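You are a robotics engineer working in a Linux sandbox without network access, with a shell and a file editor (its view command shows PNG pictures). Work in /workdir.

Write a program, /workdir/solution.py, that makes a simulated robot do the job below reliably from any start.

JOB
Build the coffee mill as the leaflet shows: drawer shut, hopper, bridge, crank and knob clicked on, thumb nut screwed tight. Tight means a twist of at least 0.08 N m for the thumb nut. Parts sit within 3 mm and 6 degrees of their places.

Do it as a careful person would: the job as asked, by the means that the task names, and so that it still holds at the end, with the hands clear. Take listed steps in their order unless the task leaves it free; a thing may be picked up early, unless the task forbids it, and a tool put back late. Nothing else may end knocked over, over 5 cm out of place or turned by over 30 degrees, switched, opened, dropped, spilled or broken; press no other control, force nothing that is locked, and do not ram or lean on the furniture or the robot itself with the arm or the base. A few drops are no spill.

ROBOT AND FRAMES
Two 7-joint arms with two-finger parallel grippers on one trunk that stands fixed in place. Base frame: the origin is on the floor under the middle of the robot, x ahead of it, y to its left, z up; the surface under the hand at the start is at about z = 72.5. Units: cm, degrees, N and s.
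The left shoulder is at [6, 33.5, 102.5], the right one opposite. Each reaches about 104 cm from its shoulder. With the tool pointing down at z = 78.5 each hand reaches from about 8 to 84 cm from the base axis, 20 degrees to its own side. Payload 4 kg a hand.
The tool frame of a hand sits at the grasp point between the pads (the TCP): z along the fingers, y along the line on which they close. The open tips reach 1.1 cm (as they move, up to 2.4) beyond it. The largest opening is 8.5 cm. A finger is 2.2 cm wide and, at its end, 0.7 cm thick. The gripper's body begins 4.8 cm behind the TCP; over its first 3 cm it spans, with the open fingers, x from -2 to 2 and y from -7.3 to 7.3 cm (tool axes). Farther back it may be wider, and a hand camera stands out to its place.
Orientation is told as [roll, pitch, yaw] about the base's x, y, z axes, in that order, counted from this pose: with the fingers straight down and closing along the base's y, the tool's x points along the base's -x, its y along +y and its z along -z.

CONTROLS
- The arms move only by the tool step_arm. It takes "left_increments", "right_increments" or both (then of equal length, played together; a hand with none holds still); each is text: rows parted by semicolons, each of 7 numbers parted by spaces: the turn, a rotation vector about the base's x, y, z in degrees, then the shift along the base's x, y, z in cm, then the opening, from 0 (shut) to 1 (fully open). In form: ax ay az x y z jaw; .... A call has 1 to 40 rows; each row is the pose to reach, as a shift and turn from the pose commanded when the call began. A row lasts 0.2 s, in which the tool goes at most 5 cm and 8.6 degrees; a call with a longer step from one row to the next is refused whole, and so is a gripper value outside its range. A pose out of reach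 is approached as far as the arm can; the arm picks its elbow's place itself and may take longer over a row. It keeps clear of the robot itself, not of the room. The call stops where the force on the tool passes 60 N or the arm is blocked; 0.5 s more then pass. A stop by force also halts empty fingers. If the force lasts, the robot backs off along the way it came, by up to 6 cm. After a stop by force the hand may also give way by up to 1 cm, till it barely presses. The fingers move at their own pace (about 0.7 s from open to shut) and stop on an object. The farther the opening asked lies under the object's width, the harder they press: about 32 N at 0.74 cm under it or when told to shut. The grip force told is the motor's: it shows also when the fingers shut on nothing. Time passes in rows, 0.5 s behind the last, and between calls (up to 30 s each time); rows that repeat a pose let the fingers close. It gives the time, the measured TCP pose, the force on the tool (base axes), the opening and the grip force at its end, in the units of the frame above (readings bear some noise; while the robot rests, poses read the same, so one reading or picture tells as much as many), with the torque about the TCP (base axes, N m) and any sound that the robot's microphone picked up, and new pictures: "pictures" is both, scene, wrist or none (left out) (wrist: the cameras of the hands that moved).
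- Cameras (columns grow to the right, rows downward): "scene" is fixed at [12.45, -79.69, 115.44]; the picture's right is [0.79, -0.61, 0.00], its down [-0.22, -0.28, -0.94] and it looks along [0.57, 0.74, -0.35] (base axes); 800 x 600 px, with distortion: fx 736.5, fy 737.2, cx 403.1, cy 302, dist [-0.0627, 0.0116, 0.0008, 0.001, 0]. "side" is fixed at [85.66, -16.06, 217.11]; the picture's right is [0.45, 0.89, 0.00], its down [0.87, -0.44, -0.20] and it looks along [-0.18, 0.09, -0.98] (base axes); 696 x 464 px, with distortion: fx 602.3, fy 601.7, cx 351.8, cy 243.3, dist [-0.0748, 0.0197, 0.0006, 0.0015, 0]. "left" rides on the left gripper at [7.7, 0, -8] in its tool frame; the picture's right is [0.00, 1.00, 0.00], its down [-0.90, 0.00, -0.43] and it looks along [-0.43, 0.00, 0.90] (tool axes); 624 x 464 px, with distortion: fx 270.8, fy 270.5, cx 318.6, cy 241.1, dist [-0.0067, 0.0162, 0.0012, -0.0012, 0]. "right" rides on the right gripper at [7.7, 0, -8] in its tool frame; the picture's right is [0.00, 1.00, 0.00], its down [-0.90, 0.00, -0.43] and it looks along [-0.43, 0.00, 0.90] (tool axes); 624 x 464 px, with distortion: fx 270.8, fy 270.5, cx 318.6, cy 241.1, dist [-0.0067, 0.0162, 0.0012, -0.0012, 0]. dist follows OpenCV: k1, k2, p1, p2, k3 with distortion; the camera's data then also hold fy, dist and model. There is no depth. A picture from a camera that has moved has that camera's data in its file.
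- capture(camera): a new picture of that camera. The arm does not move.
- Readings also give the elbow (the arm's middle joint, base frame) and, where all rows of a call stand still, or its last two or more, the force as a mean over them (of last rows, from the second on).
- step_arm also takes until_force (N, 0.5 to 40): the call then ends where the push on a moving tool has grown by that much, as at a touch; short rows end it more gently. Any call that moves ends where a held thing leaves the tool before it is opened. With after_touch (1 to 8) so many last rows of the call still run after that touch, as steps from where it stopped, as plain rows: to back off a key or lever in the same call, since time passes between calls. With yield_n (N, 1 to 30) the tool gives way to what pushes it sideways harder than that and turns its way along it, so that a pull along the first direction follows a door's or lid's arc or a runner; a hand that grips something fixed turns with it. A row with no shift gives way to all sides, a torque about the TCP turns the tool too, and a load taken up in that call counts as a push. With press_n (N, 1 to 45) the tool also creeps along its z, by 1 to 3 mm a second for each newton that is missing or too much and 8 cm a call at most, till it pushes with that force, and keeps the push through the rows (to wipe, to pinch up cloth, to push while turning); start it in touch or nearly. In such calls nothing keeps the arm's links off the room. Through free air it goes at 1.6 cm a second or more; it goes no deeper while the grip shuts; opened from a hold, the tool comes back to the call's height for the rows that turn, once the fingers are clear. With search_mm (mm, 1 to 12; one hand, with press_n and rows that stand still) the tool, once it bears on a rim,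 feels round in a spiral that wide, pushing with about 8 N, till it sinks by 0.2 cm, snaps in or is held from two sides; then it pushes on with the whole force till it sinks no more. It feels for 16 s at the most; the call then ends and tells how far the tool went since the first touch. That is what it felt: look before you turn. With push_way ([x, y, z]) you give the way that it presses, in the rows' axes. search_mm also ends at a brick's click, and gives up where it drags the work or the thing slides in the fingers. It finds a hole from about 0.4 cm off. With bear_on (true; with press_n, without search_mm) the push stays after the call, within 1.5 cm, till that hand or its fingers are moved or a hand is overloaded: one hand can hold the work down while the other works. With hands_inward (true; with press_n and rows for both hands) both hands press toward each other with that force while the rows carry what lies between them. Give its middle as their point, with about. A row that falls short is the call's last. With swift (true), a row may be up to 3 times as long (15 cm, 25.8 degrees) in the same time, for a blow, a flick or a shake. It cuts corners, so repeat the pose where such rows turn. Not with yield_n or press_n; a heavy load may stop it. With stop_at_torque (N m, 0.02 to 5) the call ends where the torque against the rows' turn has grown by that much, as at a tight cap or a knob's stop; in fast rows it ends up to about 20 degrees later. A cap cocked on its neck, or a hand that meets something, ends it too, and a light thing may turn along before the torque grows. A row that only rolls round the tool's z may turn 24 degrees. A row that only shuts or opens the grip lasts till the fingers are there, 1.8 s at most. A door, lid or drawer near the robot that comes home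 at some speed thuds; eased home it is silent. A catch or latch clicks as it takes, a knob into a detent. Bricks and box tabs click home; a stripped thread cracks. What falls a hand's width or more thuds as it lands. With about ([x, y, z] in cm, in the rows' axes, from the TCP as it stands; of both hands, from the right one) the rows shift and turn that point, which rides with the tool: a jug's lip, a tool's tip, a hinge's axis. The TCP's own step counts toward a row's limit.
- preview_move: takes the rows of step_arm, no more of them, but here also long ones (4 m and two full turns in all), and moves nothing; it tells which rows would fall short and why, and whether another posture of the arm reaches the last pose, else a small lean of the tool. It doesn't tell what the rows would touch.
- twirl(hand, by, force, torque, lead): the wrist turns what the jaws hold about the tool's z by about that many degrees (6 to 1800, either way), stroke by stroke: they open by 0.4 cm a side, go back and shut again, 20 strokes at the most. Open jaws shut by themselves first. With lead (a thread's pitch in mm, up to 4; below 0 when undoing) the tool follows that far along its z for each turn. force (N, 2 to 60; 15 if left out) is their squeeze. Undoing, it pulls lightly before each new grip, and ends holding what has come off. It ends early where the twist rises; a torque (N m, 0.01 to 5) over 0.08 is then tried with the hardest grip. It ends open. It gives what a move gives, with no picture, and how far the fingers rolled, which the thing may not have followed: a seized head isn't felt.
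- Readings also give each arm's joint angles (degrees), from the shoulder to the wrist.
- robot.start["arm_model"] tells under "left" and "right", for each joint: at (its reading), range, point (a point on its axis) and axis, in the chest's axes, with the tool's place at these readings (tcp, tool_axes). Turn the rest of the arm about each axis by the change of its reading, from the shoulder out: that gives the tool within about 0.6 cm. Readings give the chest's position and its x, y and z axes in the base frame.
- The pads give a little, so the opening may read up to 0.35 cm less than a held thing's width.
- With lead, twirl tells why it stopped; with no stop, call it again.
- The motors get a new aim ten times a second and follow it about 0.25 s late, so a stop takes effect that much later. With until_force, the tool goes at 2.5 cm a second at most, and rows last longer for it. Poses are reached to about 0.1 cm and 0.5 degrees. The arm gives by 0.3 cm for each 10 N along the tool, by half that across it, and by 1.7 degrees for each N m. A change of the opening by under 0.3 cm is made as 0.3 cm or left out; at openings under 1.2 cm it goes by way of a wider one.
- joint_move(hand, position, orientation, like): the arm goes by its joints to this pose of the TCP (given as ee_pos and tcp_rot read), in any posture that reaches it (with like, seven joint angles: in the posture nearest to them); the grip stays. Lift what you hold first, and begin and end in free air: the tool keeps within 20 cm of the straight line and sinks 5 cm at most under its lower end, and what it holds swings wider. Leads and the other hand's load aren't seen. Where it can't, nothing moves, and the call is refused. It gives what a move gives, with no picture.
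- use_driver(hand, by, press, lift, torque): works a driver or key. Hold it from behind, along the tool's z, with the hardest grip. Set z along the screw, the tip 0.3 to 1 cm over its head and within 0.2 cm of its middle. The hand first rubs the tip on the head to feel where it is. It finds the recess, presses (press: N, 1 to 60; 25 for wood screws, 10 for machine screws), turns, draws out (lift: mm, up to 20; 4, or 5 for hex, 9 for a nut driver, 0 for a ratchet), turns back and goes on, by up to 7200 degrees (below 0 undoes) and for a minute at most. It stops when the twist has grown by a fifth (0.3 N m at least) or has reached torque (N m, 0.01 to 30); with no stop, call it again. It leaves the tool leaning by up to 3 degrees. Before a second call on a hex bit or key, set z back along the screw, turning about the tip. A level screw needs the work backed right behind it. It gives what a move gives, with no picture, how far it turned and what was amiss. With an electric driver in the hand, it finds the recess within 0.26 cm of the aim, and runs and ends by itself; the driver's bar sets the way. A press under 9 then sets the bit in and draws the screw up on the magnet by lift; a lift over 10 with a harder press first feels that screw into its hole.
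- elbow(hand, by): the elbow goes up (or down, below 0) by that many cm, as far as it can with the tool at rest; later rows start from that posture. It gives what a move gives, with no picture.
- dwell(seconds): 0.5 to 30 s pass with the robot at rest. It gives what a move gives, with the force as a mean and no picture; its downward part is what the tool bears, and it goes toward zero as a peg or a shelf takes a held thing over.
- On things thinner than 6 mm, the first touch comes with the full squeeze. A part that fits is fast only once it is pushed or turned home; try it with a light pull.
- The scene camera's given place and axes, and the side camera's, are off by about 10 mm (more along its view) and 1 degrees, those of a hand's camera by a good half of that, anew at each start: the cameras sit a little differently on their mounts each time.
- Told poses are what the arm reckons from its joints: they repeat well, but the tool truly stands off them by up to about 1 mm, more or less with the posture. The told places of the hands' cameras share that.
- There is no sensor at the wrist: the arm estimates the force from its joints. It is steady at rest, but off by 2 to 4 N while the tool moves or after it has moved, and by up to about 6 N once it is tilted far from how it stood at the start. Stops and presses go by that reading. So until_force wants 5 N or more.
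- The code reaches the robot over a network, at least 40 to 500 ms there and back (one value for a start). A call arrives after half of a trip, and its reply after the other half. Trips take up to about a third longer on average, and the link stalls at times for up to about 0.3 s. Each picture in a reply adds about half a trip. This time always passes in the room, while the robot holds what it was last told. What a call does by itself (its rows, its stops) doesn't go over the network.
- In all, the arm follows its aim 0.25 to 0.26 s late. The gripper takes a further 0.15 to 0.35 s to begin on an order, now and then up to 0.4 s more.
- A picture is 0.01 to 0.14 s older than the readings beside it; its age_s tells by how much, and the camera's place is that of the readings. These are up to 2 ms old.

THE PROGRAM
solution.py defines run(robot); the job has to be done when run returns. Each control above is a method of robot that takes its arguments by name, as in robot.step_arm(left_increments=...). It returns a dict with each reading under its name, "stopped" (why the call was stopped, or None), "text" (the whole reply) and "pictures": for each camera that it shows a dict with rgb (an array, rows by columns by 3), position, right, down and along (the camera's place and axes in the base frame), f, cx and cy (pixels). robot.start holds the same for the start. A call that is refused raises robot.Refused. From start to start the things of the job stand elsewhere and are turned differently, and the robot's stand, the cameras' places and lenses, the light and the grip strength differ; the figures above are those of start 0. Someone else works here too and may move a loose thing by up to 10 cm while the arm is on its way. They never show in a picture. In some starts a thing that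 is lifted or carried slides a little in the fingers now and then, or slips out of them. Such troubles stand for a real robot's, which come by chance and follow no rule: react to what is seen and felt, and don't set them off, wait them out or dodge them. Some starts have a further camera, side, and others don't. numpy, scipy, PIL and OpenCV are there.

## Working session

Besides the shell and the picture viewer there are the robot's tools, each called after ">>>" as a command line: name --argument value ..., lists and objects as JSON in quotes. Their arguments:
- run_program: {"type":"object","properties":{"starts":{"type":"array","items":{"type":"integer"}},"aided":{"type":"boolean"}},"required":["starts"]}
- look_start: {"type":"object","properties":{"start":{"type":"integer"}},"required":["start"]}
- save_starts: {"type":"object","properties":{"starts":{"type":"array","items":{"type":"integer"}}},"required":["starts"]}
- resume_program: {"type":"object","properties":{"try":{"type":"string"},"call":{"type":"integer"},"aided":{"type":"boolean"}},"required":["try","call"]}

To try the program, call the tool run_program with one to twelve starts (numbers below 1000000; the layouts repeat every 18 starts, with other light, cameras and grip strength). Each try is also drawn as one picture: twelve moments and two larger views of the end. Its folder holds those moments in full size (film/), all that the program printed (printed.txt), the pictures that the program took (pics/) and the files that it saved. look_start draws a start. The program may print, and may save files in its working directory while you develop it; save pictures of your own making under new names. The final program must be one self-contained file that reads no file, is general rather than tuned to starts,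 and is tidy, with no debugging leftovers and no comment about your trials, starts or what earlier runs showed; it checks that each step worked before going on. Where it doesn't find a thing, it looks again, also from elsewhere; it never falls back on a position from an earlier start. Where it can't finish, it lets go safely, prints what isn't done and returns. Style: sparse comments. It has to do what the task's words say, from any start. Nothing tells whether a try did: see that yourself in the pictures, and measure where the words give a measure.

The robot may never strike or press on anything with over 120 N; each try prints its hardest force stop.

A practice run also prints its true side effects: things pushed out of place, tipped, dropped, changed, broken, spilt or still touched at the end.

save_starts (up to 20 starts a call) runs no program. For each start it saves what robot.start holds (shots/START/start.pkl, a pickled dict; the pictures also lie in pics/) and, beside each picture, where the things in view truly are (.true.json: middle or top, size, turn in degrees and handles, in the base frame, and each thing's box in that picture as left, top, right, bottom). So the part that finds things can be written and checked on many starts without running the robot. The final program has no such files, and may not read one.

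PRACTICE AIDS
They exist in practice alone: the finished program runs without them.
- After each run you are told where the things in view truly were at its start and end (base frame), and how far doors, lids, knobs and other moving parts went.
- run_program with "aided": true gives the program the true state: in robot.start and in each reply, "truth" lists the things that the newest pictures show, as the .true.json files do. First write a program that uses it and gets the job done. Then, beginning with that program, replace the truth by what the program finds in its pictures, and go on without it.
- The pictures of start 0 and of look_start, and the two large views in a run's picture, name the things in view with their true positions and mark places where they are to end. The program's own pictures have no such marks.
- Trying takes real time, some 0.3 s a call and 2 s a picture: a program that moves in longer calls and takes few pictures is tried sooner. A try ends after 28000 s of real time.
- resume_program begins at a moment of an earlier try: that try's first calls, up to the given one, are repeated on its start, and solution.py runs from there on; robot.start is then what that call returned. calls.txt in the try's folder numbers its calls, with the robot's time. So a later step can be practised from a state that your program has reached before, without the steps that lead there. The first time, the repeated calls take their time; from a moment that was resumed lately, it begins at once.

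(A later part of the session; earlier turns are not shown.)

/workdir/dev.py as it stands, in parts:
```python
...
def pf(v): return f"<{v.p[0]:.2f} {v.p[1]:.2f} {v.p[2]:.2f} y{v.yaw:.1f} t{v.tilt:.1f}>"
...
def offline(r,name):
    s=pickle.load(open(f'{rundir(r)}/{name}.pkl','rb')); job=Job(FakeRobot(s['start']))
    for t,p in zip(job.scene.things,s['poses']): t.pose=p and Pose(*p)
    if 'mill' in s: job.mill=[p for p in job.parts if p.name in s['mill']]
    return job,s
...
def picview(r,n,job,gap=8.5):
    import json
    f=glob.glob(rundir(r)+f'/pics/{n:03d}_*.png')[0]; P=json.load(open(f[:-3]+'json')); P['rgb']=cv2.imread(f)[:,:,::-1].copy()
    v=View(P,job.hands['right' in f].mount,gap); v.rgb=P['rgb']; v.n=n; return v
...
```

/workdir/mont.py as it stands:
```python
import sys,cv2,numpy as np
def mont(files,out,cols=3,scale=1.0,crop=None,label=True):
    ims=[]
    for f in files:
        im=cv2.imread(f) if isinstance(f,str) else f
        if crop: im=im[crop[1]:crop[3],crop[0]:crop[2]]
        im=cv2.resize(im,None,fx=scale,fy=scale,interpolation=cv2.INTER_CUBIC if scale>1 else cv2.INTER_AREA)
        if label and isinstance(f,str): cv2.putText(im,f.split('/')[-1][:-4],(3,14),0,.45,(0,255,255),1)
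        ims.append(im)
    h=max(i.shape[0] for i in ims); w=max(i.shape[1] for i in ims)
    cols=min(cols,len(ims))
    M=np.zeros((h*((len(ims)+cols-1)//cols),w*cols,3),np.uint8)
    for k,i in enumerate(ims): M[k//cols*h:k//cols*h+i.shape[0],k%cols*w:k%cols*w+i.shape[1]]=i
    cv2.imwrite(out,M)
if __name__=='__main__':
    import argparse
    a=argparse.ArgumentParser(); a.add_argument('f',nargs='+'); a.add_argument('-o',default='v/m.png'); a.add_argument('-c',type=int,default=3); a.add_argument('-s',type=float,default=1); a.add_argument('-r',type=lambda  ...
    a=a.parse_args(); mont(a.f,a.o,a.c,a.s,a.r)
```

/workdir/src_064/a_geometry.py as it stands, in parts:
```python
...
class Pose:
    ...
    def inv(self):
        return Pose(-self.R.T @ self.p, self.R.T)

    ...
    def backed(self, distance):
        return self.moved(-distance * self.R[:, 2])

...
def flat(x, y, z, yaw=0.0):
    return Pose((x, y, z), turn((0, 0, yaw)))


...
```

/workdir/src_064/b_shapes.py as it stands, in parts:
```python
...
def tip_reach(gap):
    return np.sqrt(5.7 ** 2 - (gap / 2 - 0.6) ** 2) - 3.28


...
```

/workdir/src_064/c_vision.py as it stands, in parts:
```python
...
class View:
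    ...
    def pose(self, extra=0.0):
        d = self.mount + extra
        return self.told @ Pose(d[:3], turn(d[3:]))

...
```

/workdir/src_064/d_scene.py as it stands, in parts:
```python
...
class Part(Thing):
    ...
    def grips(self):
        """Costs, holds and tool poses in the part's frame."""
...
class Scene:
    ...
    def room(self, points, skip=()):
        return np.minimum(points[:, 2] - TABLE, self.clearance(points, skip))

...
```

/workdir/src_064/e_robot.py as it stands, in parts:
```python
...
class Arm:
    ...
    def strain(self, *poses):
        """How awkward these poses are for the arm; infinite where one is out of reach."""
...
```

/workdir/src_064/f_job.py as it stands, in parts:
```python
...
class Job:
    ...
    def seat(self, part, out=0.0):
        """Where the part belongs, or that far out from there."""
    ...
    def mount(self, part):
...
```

```bash
cd /workdir && cat > an504b.py <<'E'
from dev import *
r='64:504'
job,s=offline(r,'state_drawer')
for h,m in zip(job.hands,s['hands']): h.mount[:]=m[0]
job.case.pose=flat(62.5,-0.8,72.5,-90)
job.mill=job.parts[:6]
for p in job.mill[1:]: p.pose=job.seat(p)
c=job.collar; hand=job.right
for n,at in ((286,(78,-41.5)),(311,(76.53,-47.88)),(332,(77.41,-47.67)),(352,(76.89,-48.52))):
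    v=picview(r,n,job); T=v.tool; c.pose=flat(*at,72.5)
    q=T.inv()@(c.pose@(0,0,0.5)); print(n,pf(T),T.R[:,2],q, 'depth if backed 5:',tip_reach(2.9)+5-q[2])
for at in ((78,-41.5),(76.53,-47.88),(77.41,-47.67),(76.89,-48.52),(77.78,-49.24)):
    c.pose=flat(*at,72.5); ok=[]
    for cost,hold,grip in c.grips():
        tool=c.pose@grip
        if tool.tilt<85: continue
        q=grip.inv()@np.array(hold.point); depth=tip_reach(hold.width)-q[2]
        if hand.room(tool,hold.width,[c])<=0 or any(hand.room(tool.backed(d),hold.opening)<=0 for d in (0,1,2,4,6)): continue
        st=hand.arm.strain(tool,tool.backed(5))
        ok.append((round(cost+(180-tool.tilt)/30+st,2),round(180-tool.tilt),round(depth,2),round(tool.yaw),round(st,2)))
    print(at,len(ok),sorted(ok)[:10])
E
OMP_NUM_THREADS=1 python an504b.py; grep -n "BEAKER" -A3 src/b_shapes.py; grep -h "> pick .* collar\|> pick .* nut" runs/05*/log.txt | awk '{print $4,$7,$8,$9,$10,$11}' | sed 's/<.*> *//' | head -0; grep -h "> pick .* collar" runs/05*/log.txt | head -60
```

```text
286 <76.14 -41.77 80.09 y-168.3 t164.6> [ 0.26  0.04 -0.96] [-0.07  0.05  7.34] depth if backed 5: 0.019801998244391328
311 <75.36 -46.23 80.41 y-60.9 t165.0> [ 0.13 -0.22 -0.97] [-0.04  0.15  7.68] depth if backed 5: -0.32756994114779836
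332 <76.74 -45.85 80.08 y102.5 t165.0> [ 0.08 -0.25 -0.97] [ 0.05 -0.06  7.34] depth if backed 5: 0.012931439031769187
352 <74.65 -45.42 79.66 y126.6 t149.9> [ 0.3  -0.4  -0.87] [-0.03  0.03  7.68] depth if backed 5: -0.32440121732155625
(78, -41.5) 146 [(np.float64(1.57), 0, np.float64(0.3), 0, np.float64(1.57)), (np.float64(1.59), 0, np.float64(0.3), 0, np.float64(1.59)), (np.float64(1.63), 0, np.float64(0.3), 0, np.float64(1.63)), (np.float64(1.7), 0, np.float64(0.3), 0, np.float64(1.7)), (np.float64(1.77), 0, np.float64(0.3), 0, np.float64(1.77)), (np.float64(1.86), 0, np.float64(0.3), 0, np.float64(1.86)), (np.float64(1.88), 0, np.float64(0.3), 0, np.float64(1.88)), (np.float64(1.97), 0, np.float64(0.3), 0, np.float64(1.97)), (np.float64(2.08), 0, np.float64(0.3), 0, np.float64(2.08)), (np.float64(2.18), 0, np.float64(0.1), 0, np.float64(1.58))]
(76.53, -47.88) 14 [(np.float64(2.98), 15, np.float64(0.1), -60, np.float64(0.5)), (np.float64(3.37), 15, np.float64(0.1), 120, np.float64(1.27)), (np.float64(3.58), 15, np.float64(-0.1), -60, np.float64(0.5)), (np.float64(3.97), 15, np.float64(-0.1), 120, np.float64(1.27)), (np.float64(4.17), 15, np.float64(-0.3), -60, np.float64(0.5)), (np.float64(4.57), 15, np.float64(-0.3), 120, np.float64(1.27)), (np.float64(6.03), 30, np.float64(-0.3), -75, np.float64(0.48)), (np.float64(6.04), 30, np.float64(-0.3), -60, np.float64(0.49)), (np.float64(6.11), 30, np.float64(-0.3), -45, np.float64(0.56)), (np.float64(6.13), 30, np.float64(-0.3), -90, np.float64(0.58))]
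(77.41, -47.67) 8 [(np.float64(4.19), 15, np.float64(-0.3), -60, np.float64(0.52)), (np.float64(4.57), 15, np.float64(-0.3), 120, np.float64(1.27)), (np.float64(6.04), 30, np.float64(-0.3), -60, np.float64(0.49)), (np.float64(6.05), 30, np.float64(-0.3), -75, np.float64(0.5)), (np.float64(6.11), 30, np.float64(-0.3), -45, np.float64(0.56)), (np.float64(6.21), 30, np.float64(-0.3), 135, np.float64(1.41)), (np.float64(6.26), 30, np.float64(-0.3), 120, np.float64(1.46)), (np.float64(6.31), 30, np.float64(-0.3), 105, np.float64(1.51))]
(76.89, -48.52) 4 [(np.float64(6.04), 30, np.float64(-0.3), -75, np.float64(0.49)), (np.float64(6.04), 30, np.float64(-0.3), -60, np.float64(0.49)), (np.float64(6.26), 30, np.float64(-0.3), 120, np.float64(1.46)), (np.float64(6.31), 30, np.float64(-0.3), 105, np.float64(1.51))]
(77.78, -49.24) 0 []
163:BEAKERS = [Shape(colour, 0.4, Lathe([(0, 0), (2.5, 0), (2.87, 8.8), (2.62, 8.8), (2.3, 0.5), (0, 0.5)])) for colour in PLASTICS]
164-LEAFLET = Shape(PAPER, 1.0, Block((0, 0.3), (-21, 21), (0, 28.1)))
165-SOCKET = Shape(CREAM, 0.3, tube(0.4, 1.5, -0.2, 0.8))
166-SHAFT, TIP, PIN = SPINDLE.piece(2, 3.6, 12), SPINDLE.piece(2, 9.05, 12), CRANK.piece(0, 5.5, 9)
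    > pick right collar H2.9 <-0.58 0.00 2.68 y180.0 t165.0>
    > pick right collar H2.9 <0.00 0.00 2.56 y0.0 t180.0>
    > pick right collar H2.9 <0.00 0.00 2.56 y0.0 t180.0>
    > pick right collar H2.9 <0.00 0.00 2.56 y0.0 t180.0>
    > pick right collar H2.9 <0.00 0.00 2.56 y0.0 t180.0>
    > pick right collar H2.9 <0.00 0.00 2.56 y0.0 t180.0>
    > pick right collar H2.9 <0.00 0.00 2.56 y0.0 t180.0>
    > pick right collar H2.9 <0.00 0.00 2.56 y0.0 t180.0>
    > pick right collar H2.9 <0.00 0.00 2.56 y0.0 t180.0>
    > pick right collar H2.9 <0.00 0.00 2.56 y0.0 t180.0>
    > pick right collar H2.9 <0.00 0.00 2.56 y0.0 t180.0>
    > pick right collar H2.9 <0.00 0.00 2.56 y0.0 t180.0>
    > pick right collar H2.9 <0.00 0.00 2.56 y0.0 t180.0>
    > pick right collar H2.9 <0.00 0.00 2.56 y0.0 t180.0>
    > pick right collar H2.9 <0.00 0.00 2.56 y0.0 t180.0>
    > pick right collar H2.9 <0.00 0.00 2.56 y0.0 t180.0>
    > pick right collar H2.9 <-1.99 1.15 -0.83 y150.0 t60.0>
    > pick right collar H2.9 <0.00 0.00 2.56 y0.0 t180.0>
    > pick right collar H2.9 <0.00 0.00 2.56 y0.0 t180.0>
    > pick right collar H2.9 <-0.56 -0.15 2.68 y-165.0 t165.0>
    > pick right collar H2.9 <0.00 0.00 2.56 y0.0 t180.0>
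    > pick right collar H2.9 <0.00 0.00 2.56 y0.0 t180.0>
    > pick right collar H2.9 <0.00 0.00 2.56 y0.0 t180.0>
    > pick right collar H2.9 <0.00 0.00 2.56 y0.0 t180.0>
    > pick right collar H2.9 <0.00 0.00 2.56 y0.0 t180.0>
    > pick right collar H2.9 <0.00 0.00 2.56 y0.0 t180.0>
    > pick right collar H2.9 <-0.14 -0.51 2.49 y-105.0 t165.0>
```

```bash
cd /workdir && grep -l "t60.0>" runs/05*/log.txt | head; grep -A14 "> pick right collar H2.9 <-1.99" runs/05*/log.txt | cut -c1-210 | head -30; ls runs/064_start506/pics/*.png | sed 's/.*\///;s/.png//' | head -110 | tr '\n' ' '; sed -n 60,260p runs/064_start506/calls.txt | awk '{printf "%s:%s:%s ",$1,$2,substr($4,1,3)}'
```

```text
runs/052_start219/log.txt
runs/054_start230/log.txt
runs/054_start230/log.txt:    > pick right collar H2.9 <-1.99 1.15 -0.83 y150.0 t60.0>
runs/054_start230/log.txt-      #314 step_arm right 1  t=611.4 [50.42, -5.74, 91.6] [-0.2, 0.3, -15.2] F [-1.0, 1.8, -0.5] gap 4.73 
runs/054_start230/log.txt-      #315 step_arm right 12  t=614.5 [54.92, -13.84, 78.92] [40.5, 41.6, -33.8] F [-0.3, 1.6, -0.5] gap 4.73 
runs/054_start230/log.txt-      ELBOW [36.74, -61.56, 105.95]
runs/054_start230/log.txt-      #316 capture right t=None
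runs/054_start230/log.txt-      #317 step_arm right 7 [('until_force', 8)] t=617.4 [54.67, -9.74, 75.99] [41.0, 41.4, -33.9] F [-0.6, 0.5, 1.1] gap 4.73 
runs/054_start230/log.txt-      ELBOW [38.9, -59.22, 104.18]
runs/054_start230/log.txt-      #318 step_arm right 1  t=618.7 [54.64, -9.8, 75.99] [41.0, 41.4, -33.9] F [-0.4, 0.5, 0.6] gap 0.0 
runs/054_start230/log.txt-      ELBOW [38.9, -59.22, 104.18]
runs/054_start230/log.txt-    ! pick: the fingers did not get hold of the collar
runs/054_start230/log.txt-  ! fetch: the fingers did not get hold of the collar
runs/054_start230/log.txt-! mount: the fingers did not get hold of the collar
runs/054_start230/log.txt-> recover
runs/054_start230/log.txt-  #319 step_arm right 1  t=620.1 [54.64, -9.8, 76.0] [40.9, 41.4, -33.9] F [-0.4, 0.6, 1.0] gap 1.48 
runs/054_start230/log.txt-  ELBOW [38.9, -59.22, 104.18]
000_left 000_right 000_scene 000_side 005_left 007_left 010_left 012_left 017_right 020_right 022_right 025_right 028_right 030_right 033_right 035_right 038_right 040_right 043_right 045_right 048_right 053_left 056_left 058_left 061_left 063_left 066_left 068_left 071_left 073_left 076_left 078_left 081_left 086_left 098_left 1006_right 1008_right 1010_right 1012_right 1016_left 1018_left 101_left 103_left 105_left 108_left 110_left 136_left 139_left 141_left 143_left 145_left 148_left 150_left 153_left 155_left 157_left 160_left 162_left 164_left 166_left 168_left 170_left 173_left 175_left 179_right 181_right 183_right 186_right 188_right 190_right 192_right 194_right 199_left 201_left 203_left 205_left 210_right 212_right 214_right 217_right 221_left 227_left 229_left 242_left 244_left 246_left 248_left 250_left 253_left 255_left 257_left 259_left 261_left 263_left 266_left 268_left 270_left 272_left 274_left 276_left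 278_left 280_left 283_left 287_right 289_right 291_right 293_right 295_right 297_right 299_right 60:159.7:cap 61:163.4:ste 62:163.8:cap 63:168.2:ste 64:168.6:cap 65:171.0:ste 66:176.2:ste 67:177.2:ste 68:177.6:cap 69:180.8:ste 70:183.0:ste 71:184.5:ste 72:189.8:ste 73:190.8:ste 74:192.9:ste 75:194.3:ste 76:195.6:ste 77:197.1:ste 78:198.5:ste 79:198.8:cap 80:202.5:ste 81:202.9:cap 82:206.6:ste 83:206.9:cap 84:210.1:ste 85:210.4:cap 86:215.0:ste 87:215.4:cap 88:222.1:ste 89:222.4:cap 90:225.8:ste 91:227.9:ste 92:229.5:ste 93:232.2:ste 94:234.6:ste 95:236.0:ste 96:237.4:ste 97:238.8:ste 98:241.8:ste 99:243.4:ste 100:244.8:ste 101:246.3:ste 102:248.2:ste 103:249.7:ste 104:251.3:ste 105:252.7:ste 106:254.0:ste 107:255.5:ste 108:256.6:ste 109:258.7:ste 110:261.7:joi 111:266.8:ste 112:267.1:cap 113:270.7:ste 114:271.1:cap 115:274.7:ste 116:275.1:cap 117:278.2:ste 118:278.6:cap 119:282.2:ste 120:282.6:cap 121:286.3:ste 122:286.7:cap 123:297.2:ste 124:297.6:cap 125:302.0:ste 126:302.3:cap 127:308.1:ste 128:308.5:cap 129:312.8:ste 130:313.1:cap 131:319.1:ste 132:319.5:cap 133:321.5:ste 134:321.9:cap 135:324.3:ste 136:324.7:cap 137:326.9:ste 138:327.2:cap 139:331.9:ste 140:332.2:cap 141:334.7:ste 142:335.0:cap 143:338.5:ste 144:338.8:cap 145:341.1:ste 146:341.4:cap 147:343.1:ste 148:345.6:joi 149:348.5:ste 150:348.9:cap 151:351.1:ste 152:351.5:cap 153:354.1:ste 154:354.5:cap 155:357.3:ste 156:357.7:cap 157:361.5:ste 158:361.9:cap 159:363.9:ste 160:364.3:cap 161:367.8:ste 162:368.2:cap 163:370.6:ste 164:370.9:cap 165:402.5:ste 166:405.9:joi 167:408.5:ste 168:408.9:cap 169:413.1:ste 170:413.5:cap 171:418.3:ste 172:418.7:cap 173:423.0:ste 174:423.3:cap 175:429.3:ste 176:432.3:joi 177:435.7:ste 178:436.2:cap 179:440.5:ste 180:440.8:cap 181:449.1:ste 182:449.5:cap 183:454.0:ste 184:454.4:cap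 185:462.5:ste 186:467.3:joi 187:469.9:ste 188:470.3:cap 189:473.6:ste 190:475.6:ste 191:477.1:ste 192:481.7:ste 193:482.1:cap 194:484.3:ste 195:484.6:cap 196:486.7:ste 197:488.5:ste 198:490.2:ste 199:496.5:ste 200:497.6:ste 201:499.9:ste 202:501.7:ste 203:503.4:ste 204:506.0:ste 205:509.2:joi 206:514.2:ste 207:514.6:cap 208:519.0:ste 209:519.3:cap 210:523.0:ste 211:523.3:cap 212:526.4:ste 213:526.8:cap 214:531.1:ste 215:531.5:cap 216:536.4:ste 217:536.8:cap 218:540.4:ste 219:540.8:cap 220:544.4:ste 221:544.8:cap 222:553.6:ste 223:554.0:cap 224:558.4:ste 225:558.8:cap 226:562.7:ste 227:563.0:cap 228:567.3:ste 229:567.6:cap 230:575.1:ste 231:575.5:cap 232:577.6:ste 233:578.0:cap 234:581.2:ste 235:581.6:cap 236:584.6:ste 237:585.1:cap 238:588.9:ste 239:589.3:cap 240:591.8:ste 241:592.2:cap 242:595.8:ste 243:596.1:cap 244:598.5:ste 245:598.9:cap 246:600.7:ste 247:603.3:joi 248:606.3:ste 249:606.7:cap 250:609.5:ste 251:609.8:cap 252:612.5:ste 253:612.9:cap 254:615.1:ste 255:615.6:cap 256:619.5:ste 257:619.8:cap 258:621.9:ste 259:622.2:cap 260:625.7:ste 
```

View /workdir/runs/064_start506/film.png

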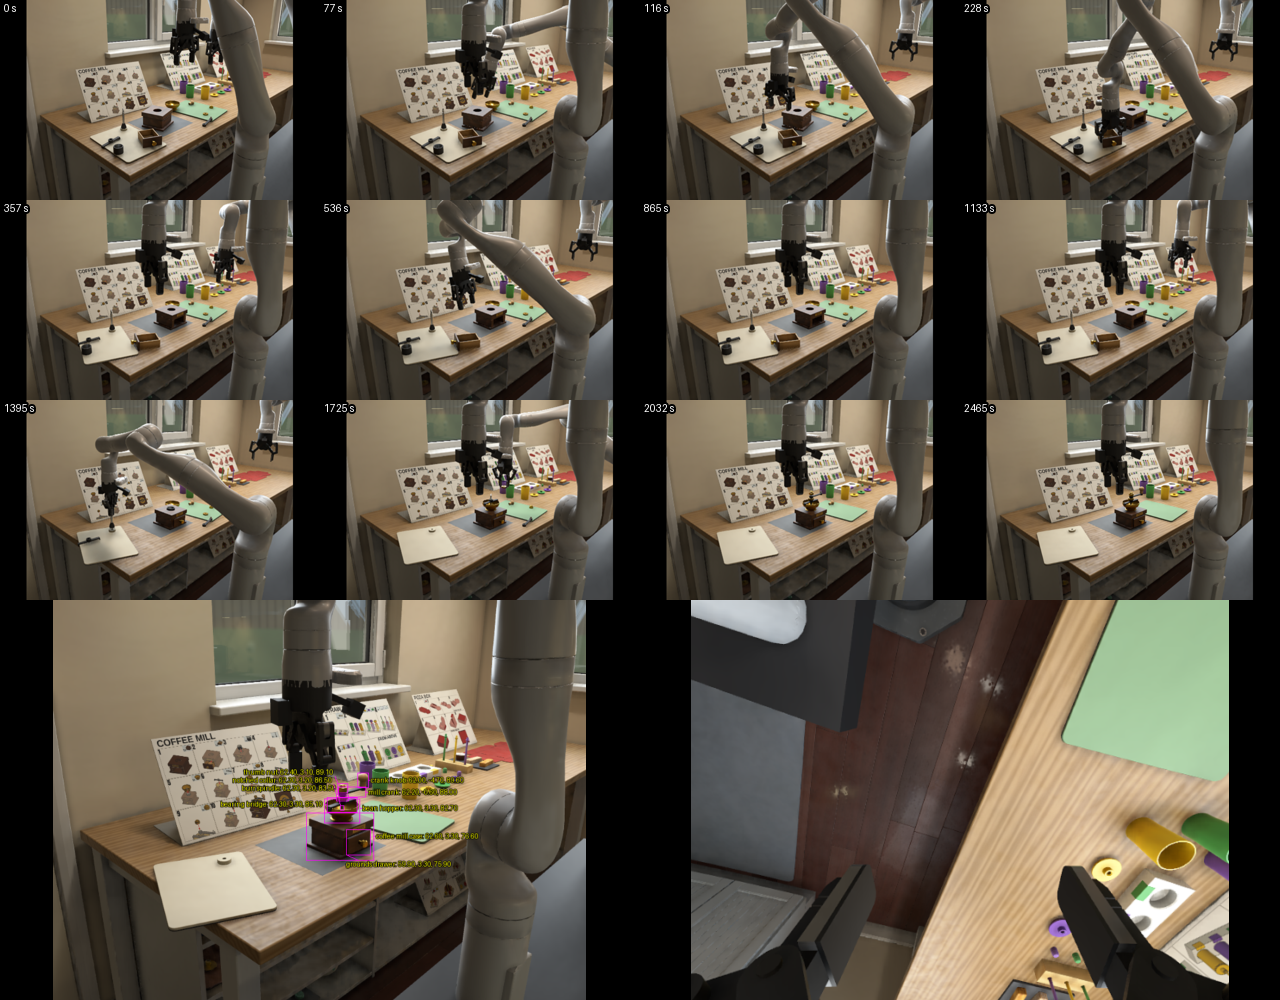

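```bash
cd /workdir && python - <<'E'
from dev import *
R='runs/064_start506/'
ims=[]
for f in ('pics/105_left','pics/108_left','pics/110_left','pics/136_left','pics/143_left','pics/145_left'):
    im=cv2.imread(R+f+'.png'); cv2.putText(im,f,(5,25),0,0.8,(0,255,255),2); ims.append(im)
import glob
for f in sorted(glob.glob(R+'film/*'))[3:5]:
    im=cv2.imread(f); im=cv2.resize(im[130:362,60:372],(624,464)); ims.append(im)
cv2.imwrite('o.png',np.vstack([np.hstack(ims[i:i+2]) for i in (0,2,4,6)]))
E
```

```text
(no output)
```

View /workdir/o.png

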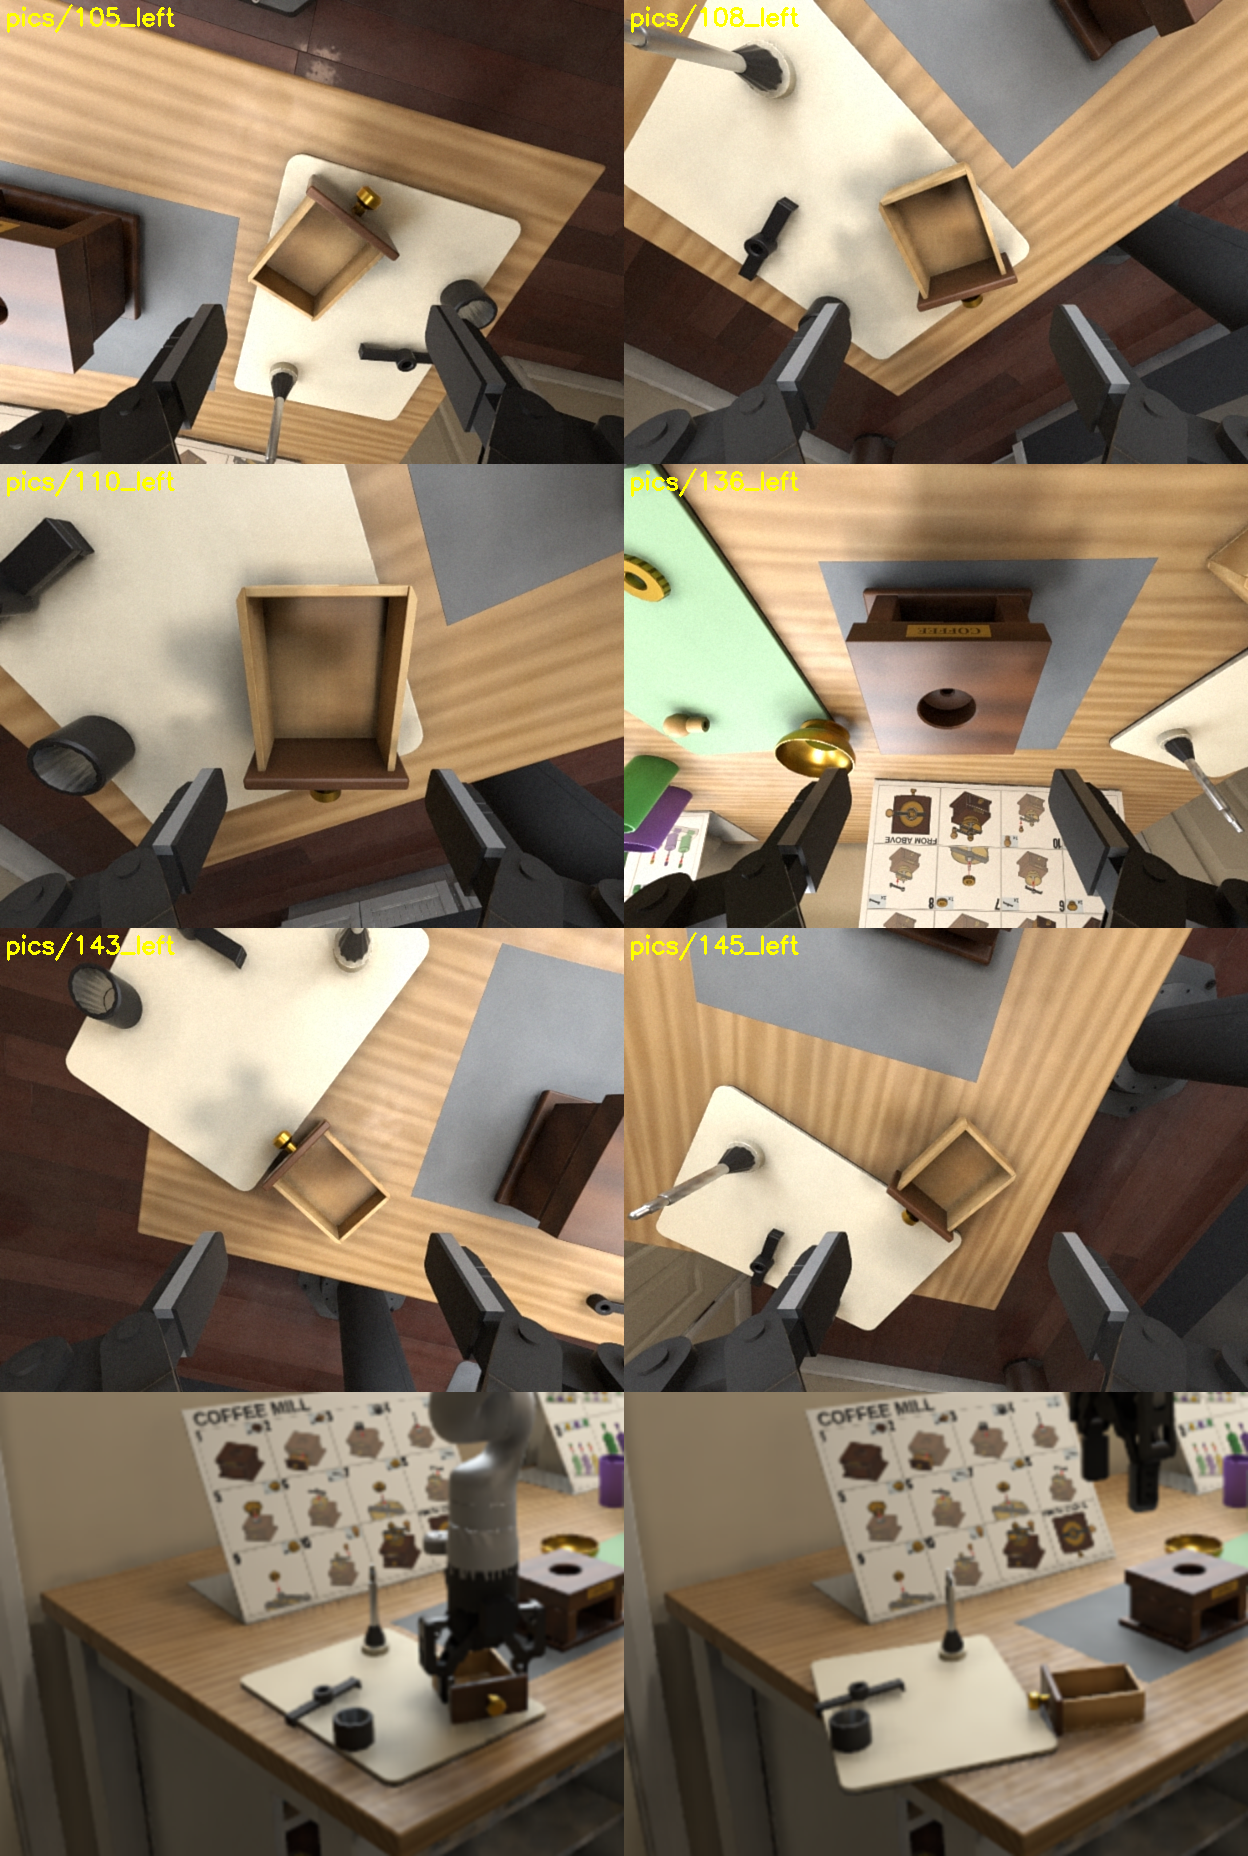

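```bash
cd /workdir && cat > solution.py <<'E'
import pickle
def run(robot):
    print(robot.start["text"][:1500])
    for cam in ("scene","left"):
        r=robot.capture(camera=cam)
        for i in r["truth"]:
            if 'board' in i['name'] or 'drawer' in i['name']: print(i['name'],i['centre'],i['yaw'],i['tilt'],i['foot_top_z'])
E
```

```text
(no output)
```

>>> resume_program --try "064_start506" --call 94 --aided true

```text
start 506: the program ran to its end; ended at 236 s after 2 calls; force stops 0; side effects: mill drawer is still touched; picture: runs/065_start506/film.png
truly, at the start (base frame, cm): coffee mill case middle [65.9, 9.2, 76.6], turned 107.0 degrees; grounds drawer middle [53.9, 26.6, 75.5], turned -114.0 degrees; burr ring middle [56.8, 41.6, 74.8], turned -111.0 degrees; burr spindle middle [72.5, 26.5, 79.1], turned -92.0 degrees; notched collar middle [55.4, -19.2, 73.7], turned -27.0 degrees; bean hopper middle [74.7, -12.3, 75.3], turned 165.0 degrees; bearing bridge middle [65.8, 39.0, 74.0], turned -84.0 degrees; mill crank middle [48.2, -10.6, 74.1], turned -83.0 degrees; thumb nut middle [59.1, -30.9, 74.2], turned 11.0 degrees; crank knob middle [71.4, -26.8, 74.5], turned 141.0 degrees; green prep board middle [63.7, -23.0, 72.9], turned -84.0 degrees
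truly, at the end (base frame, cm): coffee mill case middle [62.3, 3.1, 76.6], turned -90.0 degrees; grounds drawer middle [53.4, 26.0, 74.7], turned -114.0 degrees; burr ring middle [62.7, 49.0, 74.8], turned -125.0 degrees; burr spindle middle [74.0, 30.2, 79.1], turned -108.0 degrees; notched collar middle [55.4, -19.2, 73.7], turned -27.0 degrees; bean hopper middle [74.7, -12.3, 75.3], turned 165.0 degrees; bearing bridge middle [70.9, 44.1, 74.0], turned -100.0 degrees; mill crank middle [48.2, -10.6, 74.1], turned -83.0 degrees; thumb nut middle [59.1, -30.9, 74.2], turned 11.0 degrees; crank knob middle [71.4, -26.8, 74.5], turned 141.0 degrees; cream prep board middle [66.2, 38.6, 73.4], turned -108.0 degrees
t: 234.6
left_ee_pos: [52.13, 26.61, 77.25]
left_tcp_rot: [0.3, 0.1, 155.9]
left_wrist_force: [-4.7, -7.0, 12.7]
left_ft_torque: [-0.27, -0.21, 0.11]
left_finger_gap: 7.41
left_grip_force: 43.9
left_joint angles: [-0.1, 43.0, -11.6, 101.8, 12.8, 36.5, 5.3]
left_elbow: [34.61, 33.6, 133.29]
right_ee_pos: [35.99, -42.05, 105.46]
right_tcp_rot: [0.2, 0.1, -70.0]
right_wrist_force: [0.1, 0.5, 0.3]
right_ft_torque: [-0.13, 0.0, 0.04]
right_finger_gap: 8.53
right_grip_force: 0.1
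right_joint angles: [-65.6, 4.0, -51.1, 102.5, 3.0, 74.9, 123.9]
right_elbow: [6.31, -35.51, 144.49]
left joints allow a turn about the tool's z of: [210.0, -250.0]
chest position: [-0.03, -0.01, 102.49]
chest axes: [[1.0, 0.0, 0.0003], [0.0, 1.0, 0.0002], [-0.0003, -0.0002, 1.0]]
grounds drawer [53.4, 26.0, 74.7] -114.0 0 [72.5, 76.9]
cream prep board [66.2, 38.5, 73.4] -108.0 0 [72.5, 74.3]
grounds drawer [53.4, 26.0, 74.7] -114.0 0 [72.5, 76.9]
cream prep board [66.2, 38.5, 73.4] -108.0 0 [72.5, 74.3]
```

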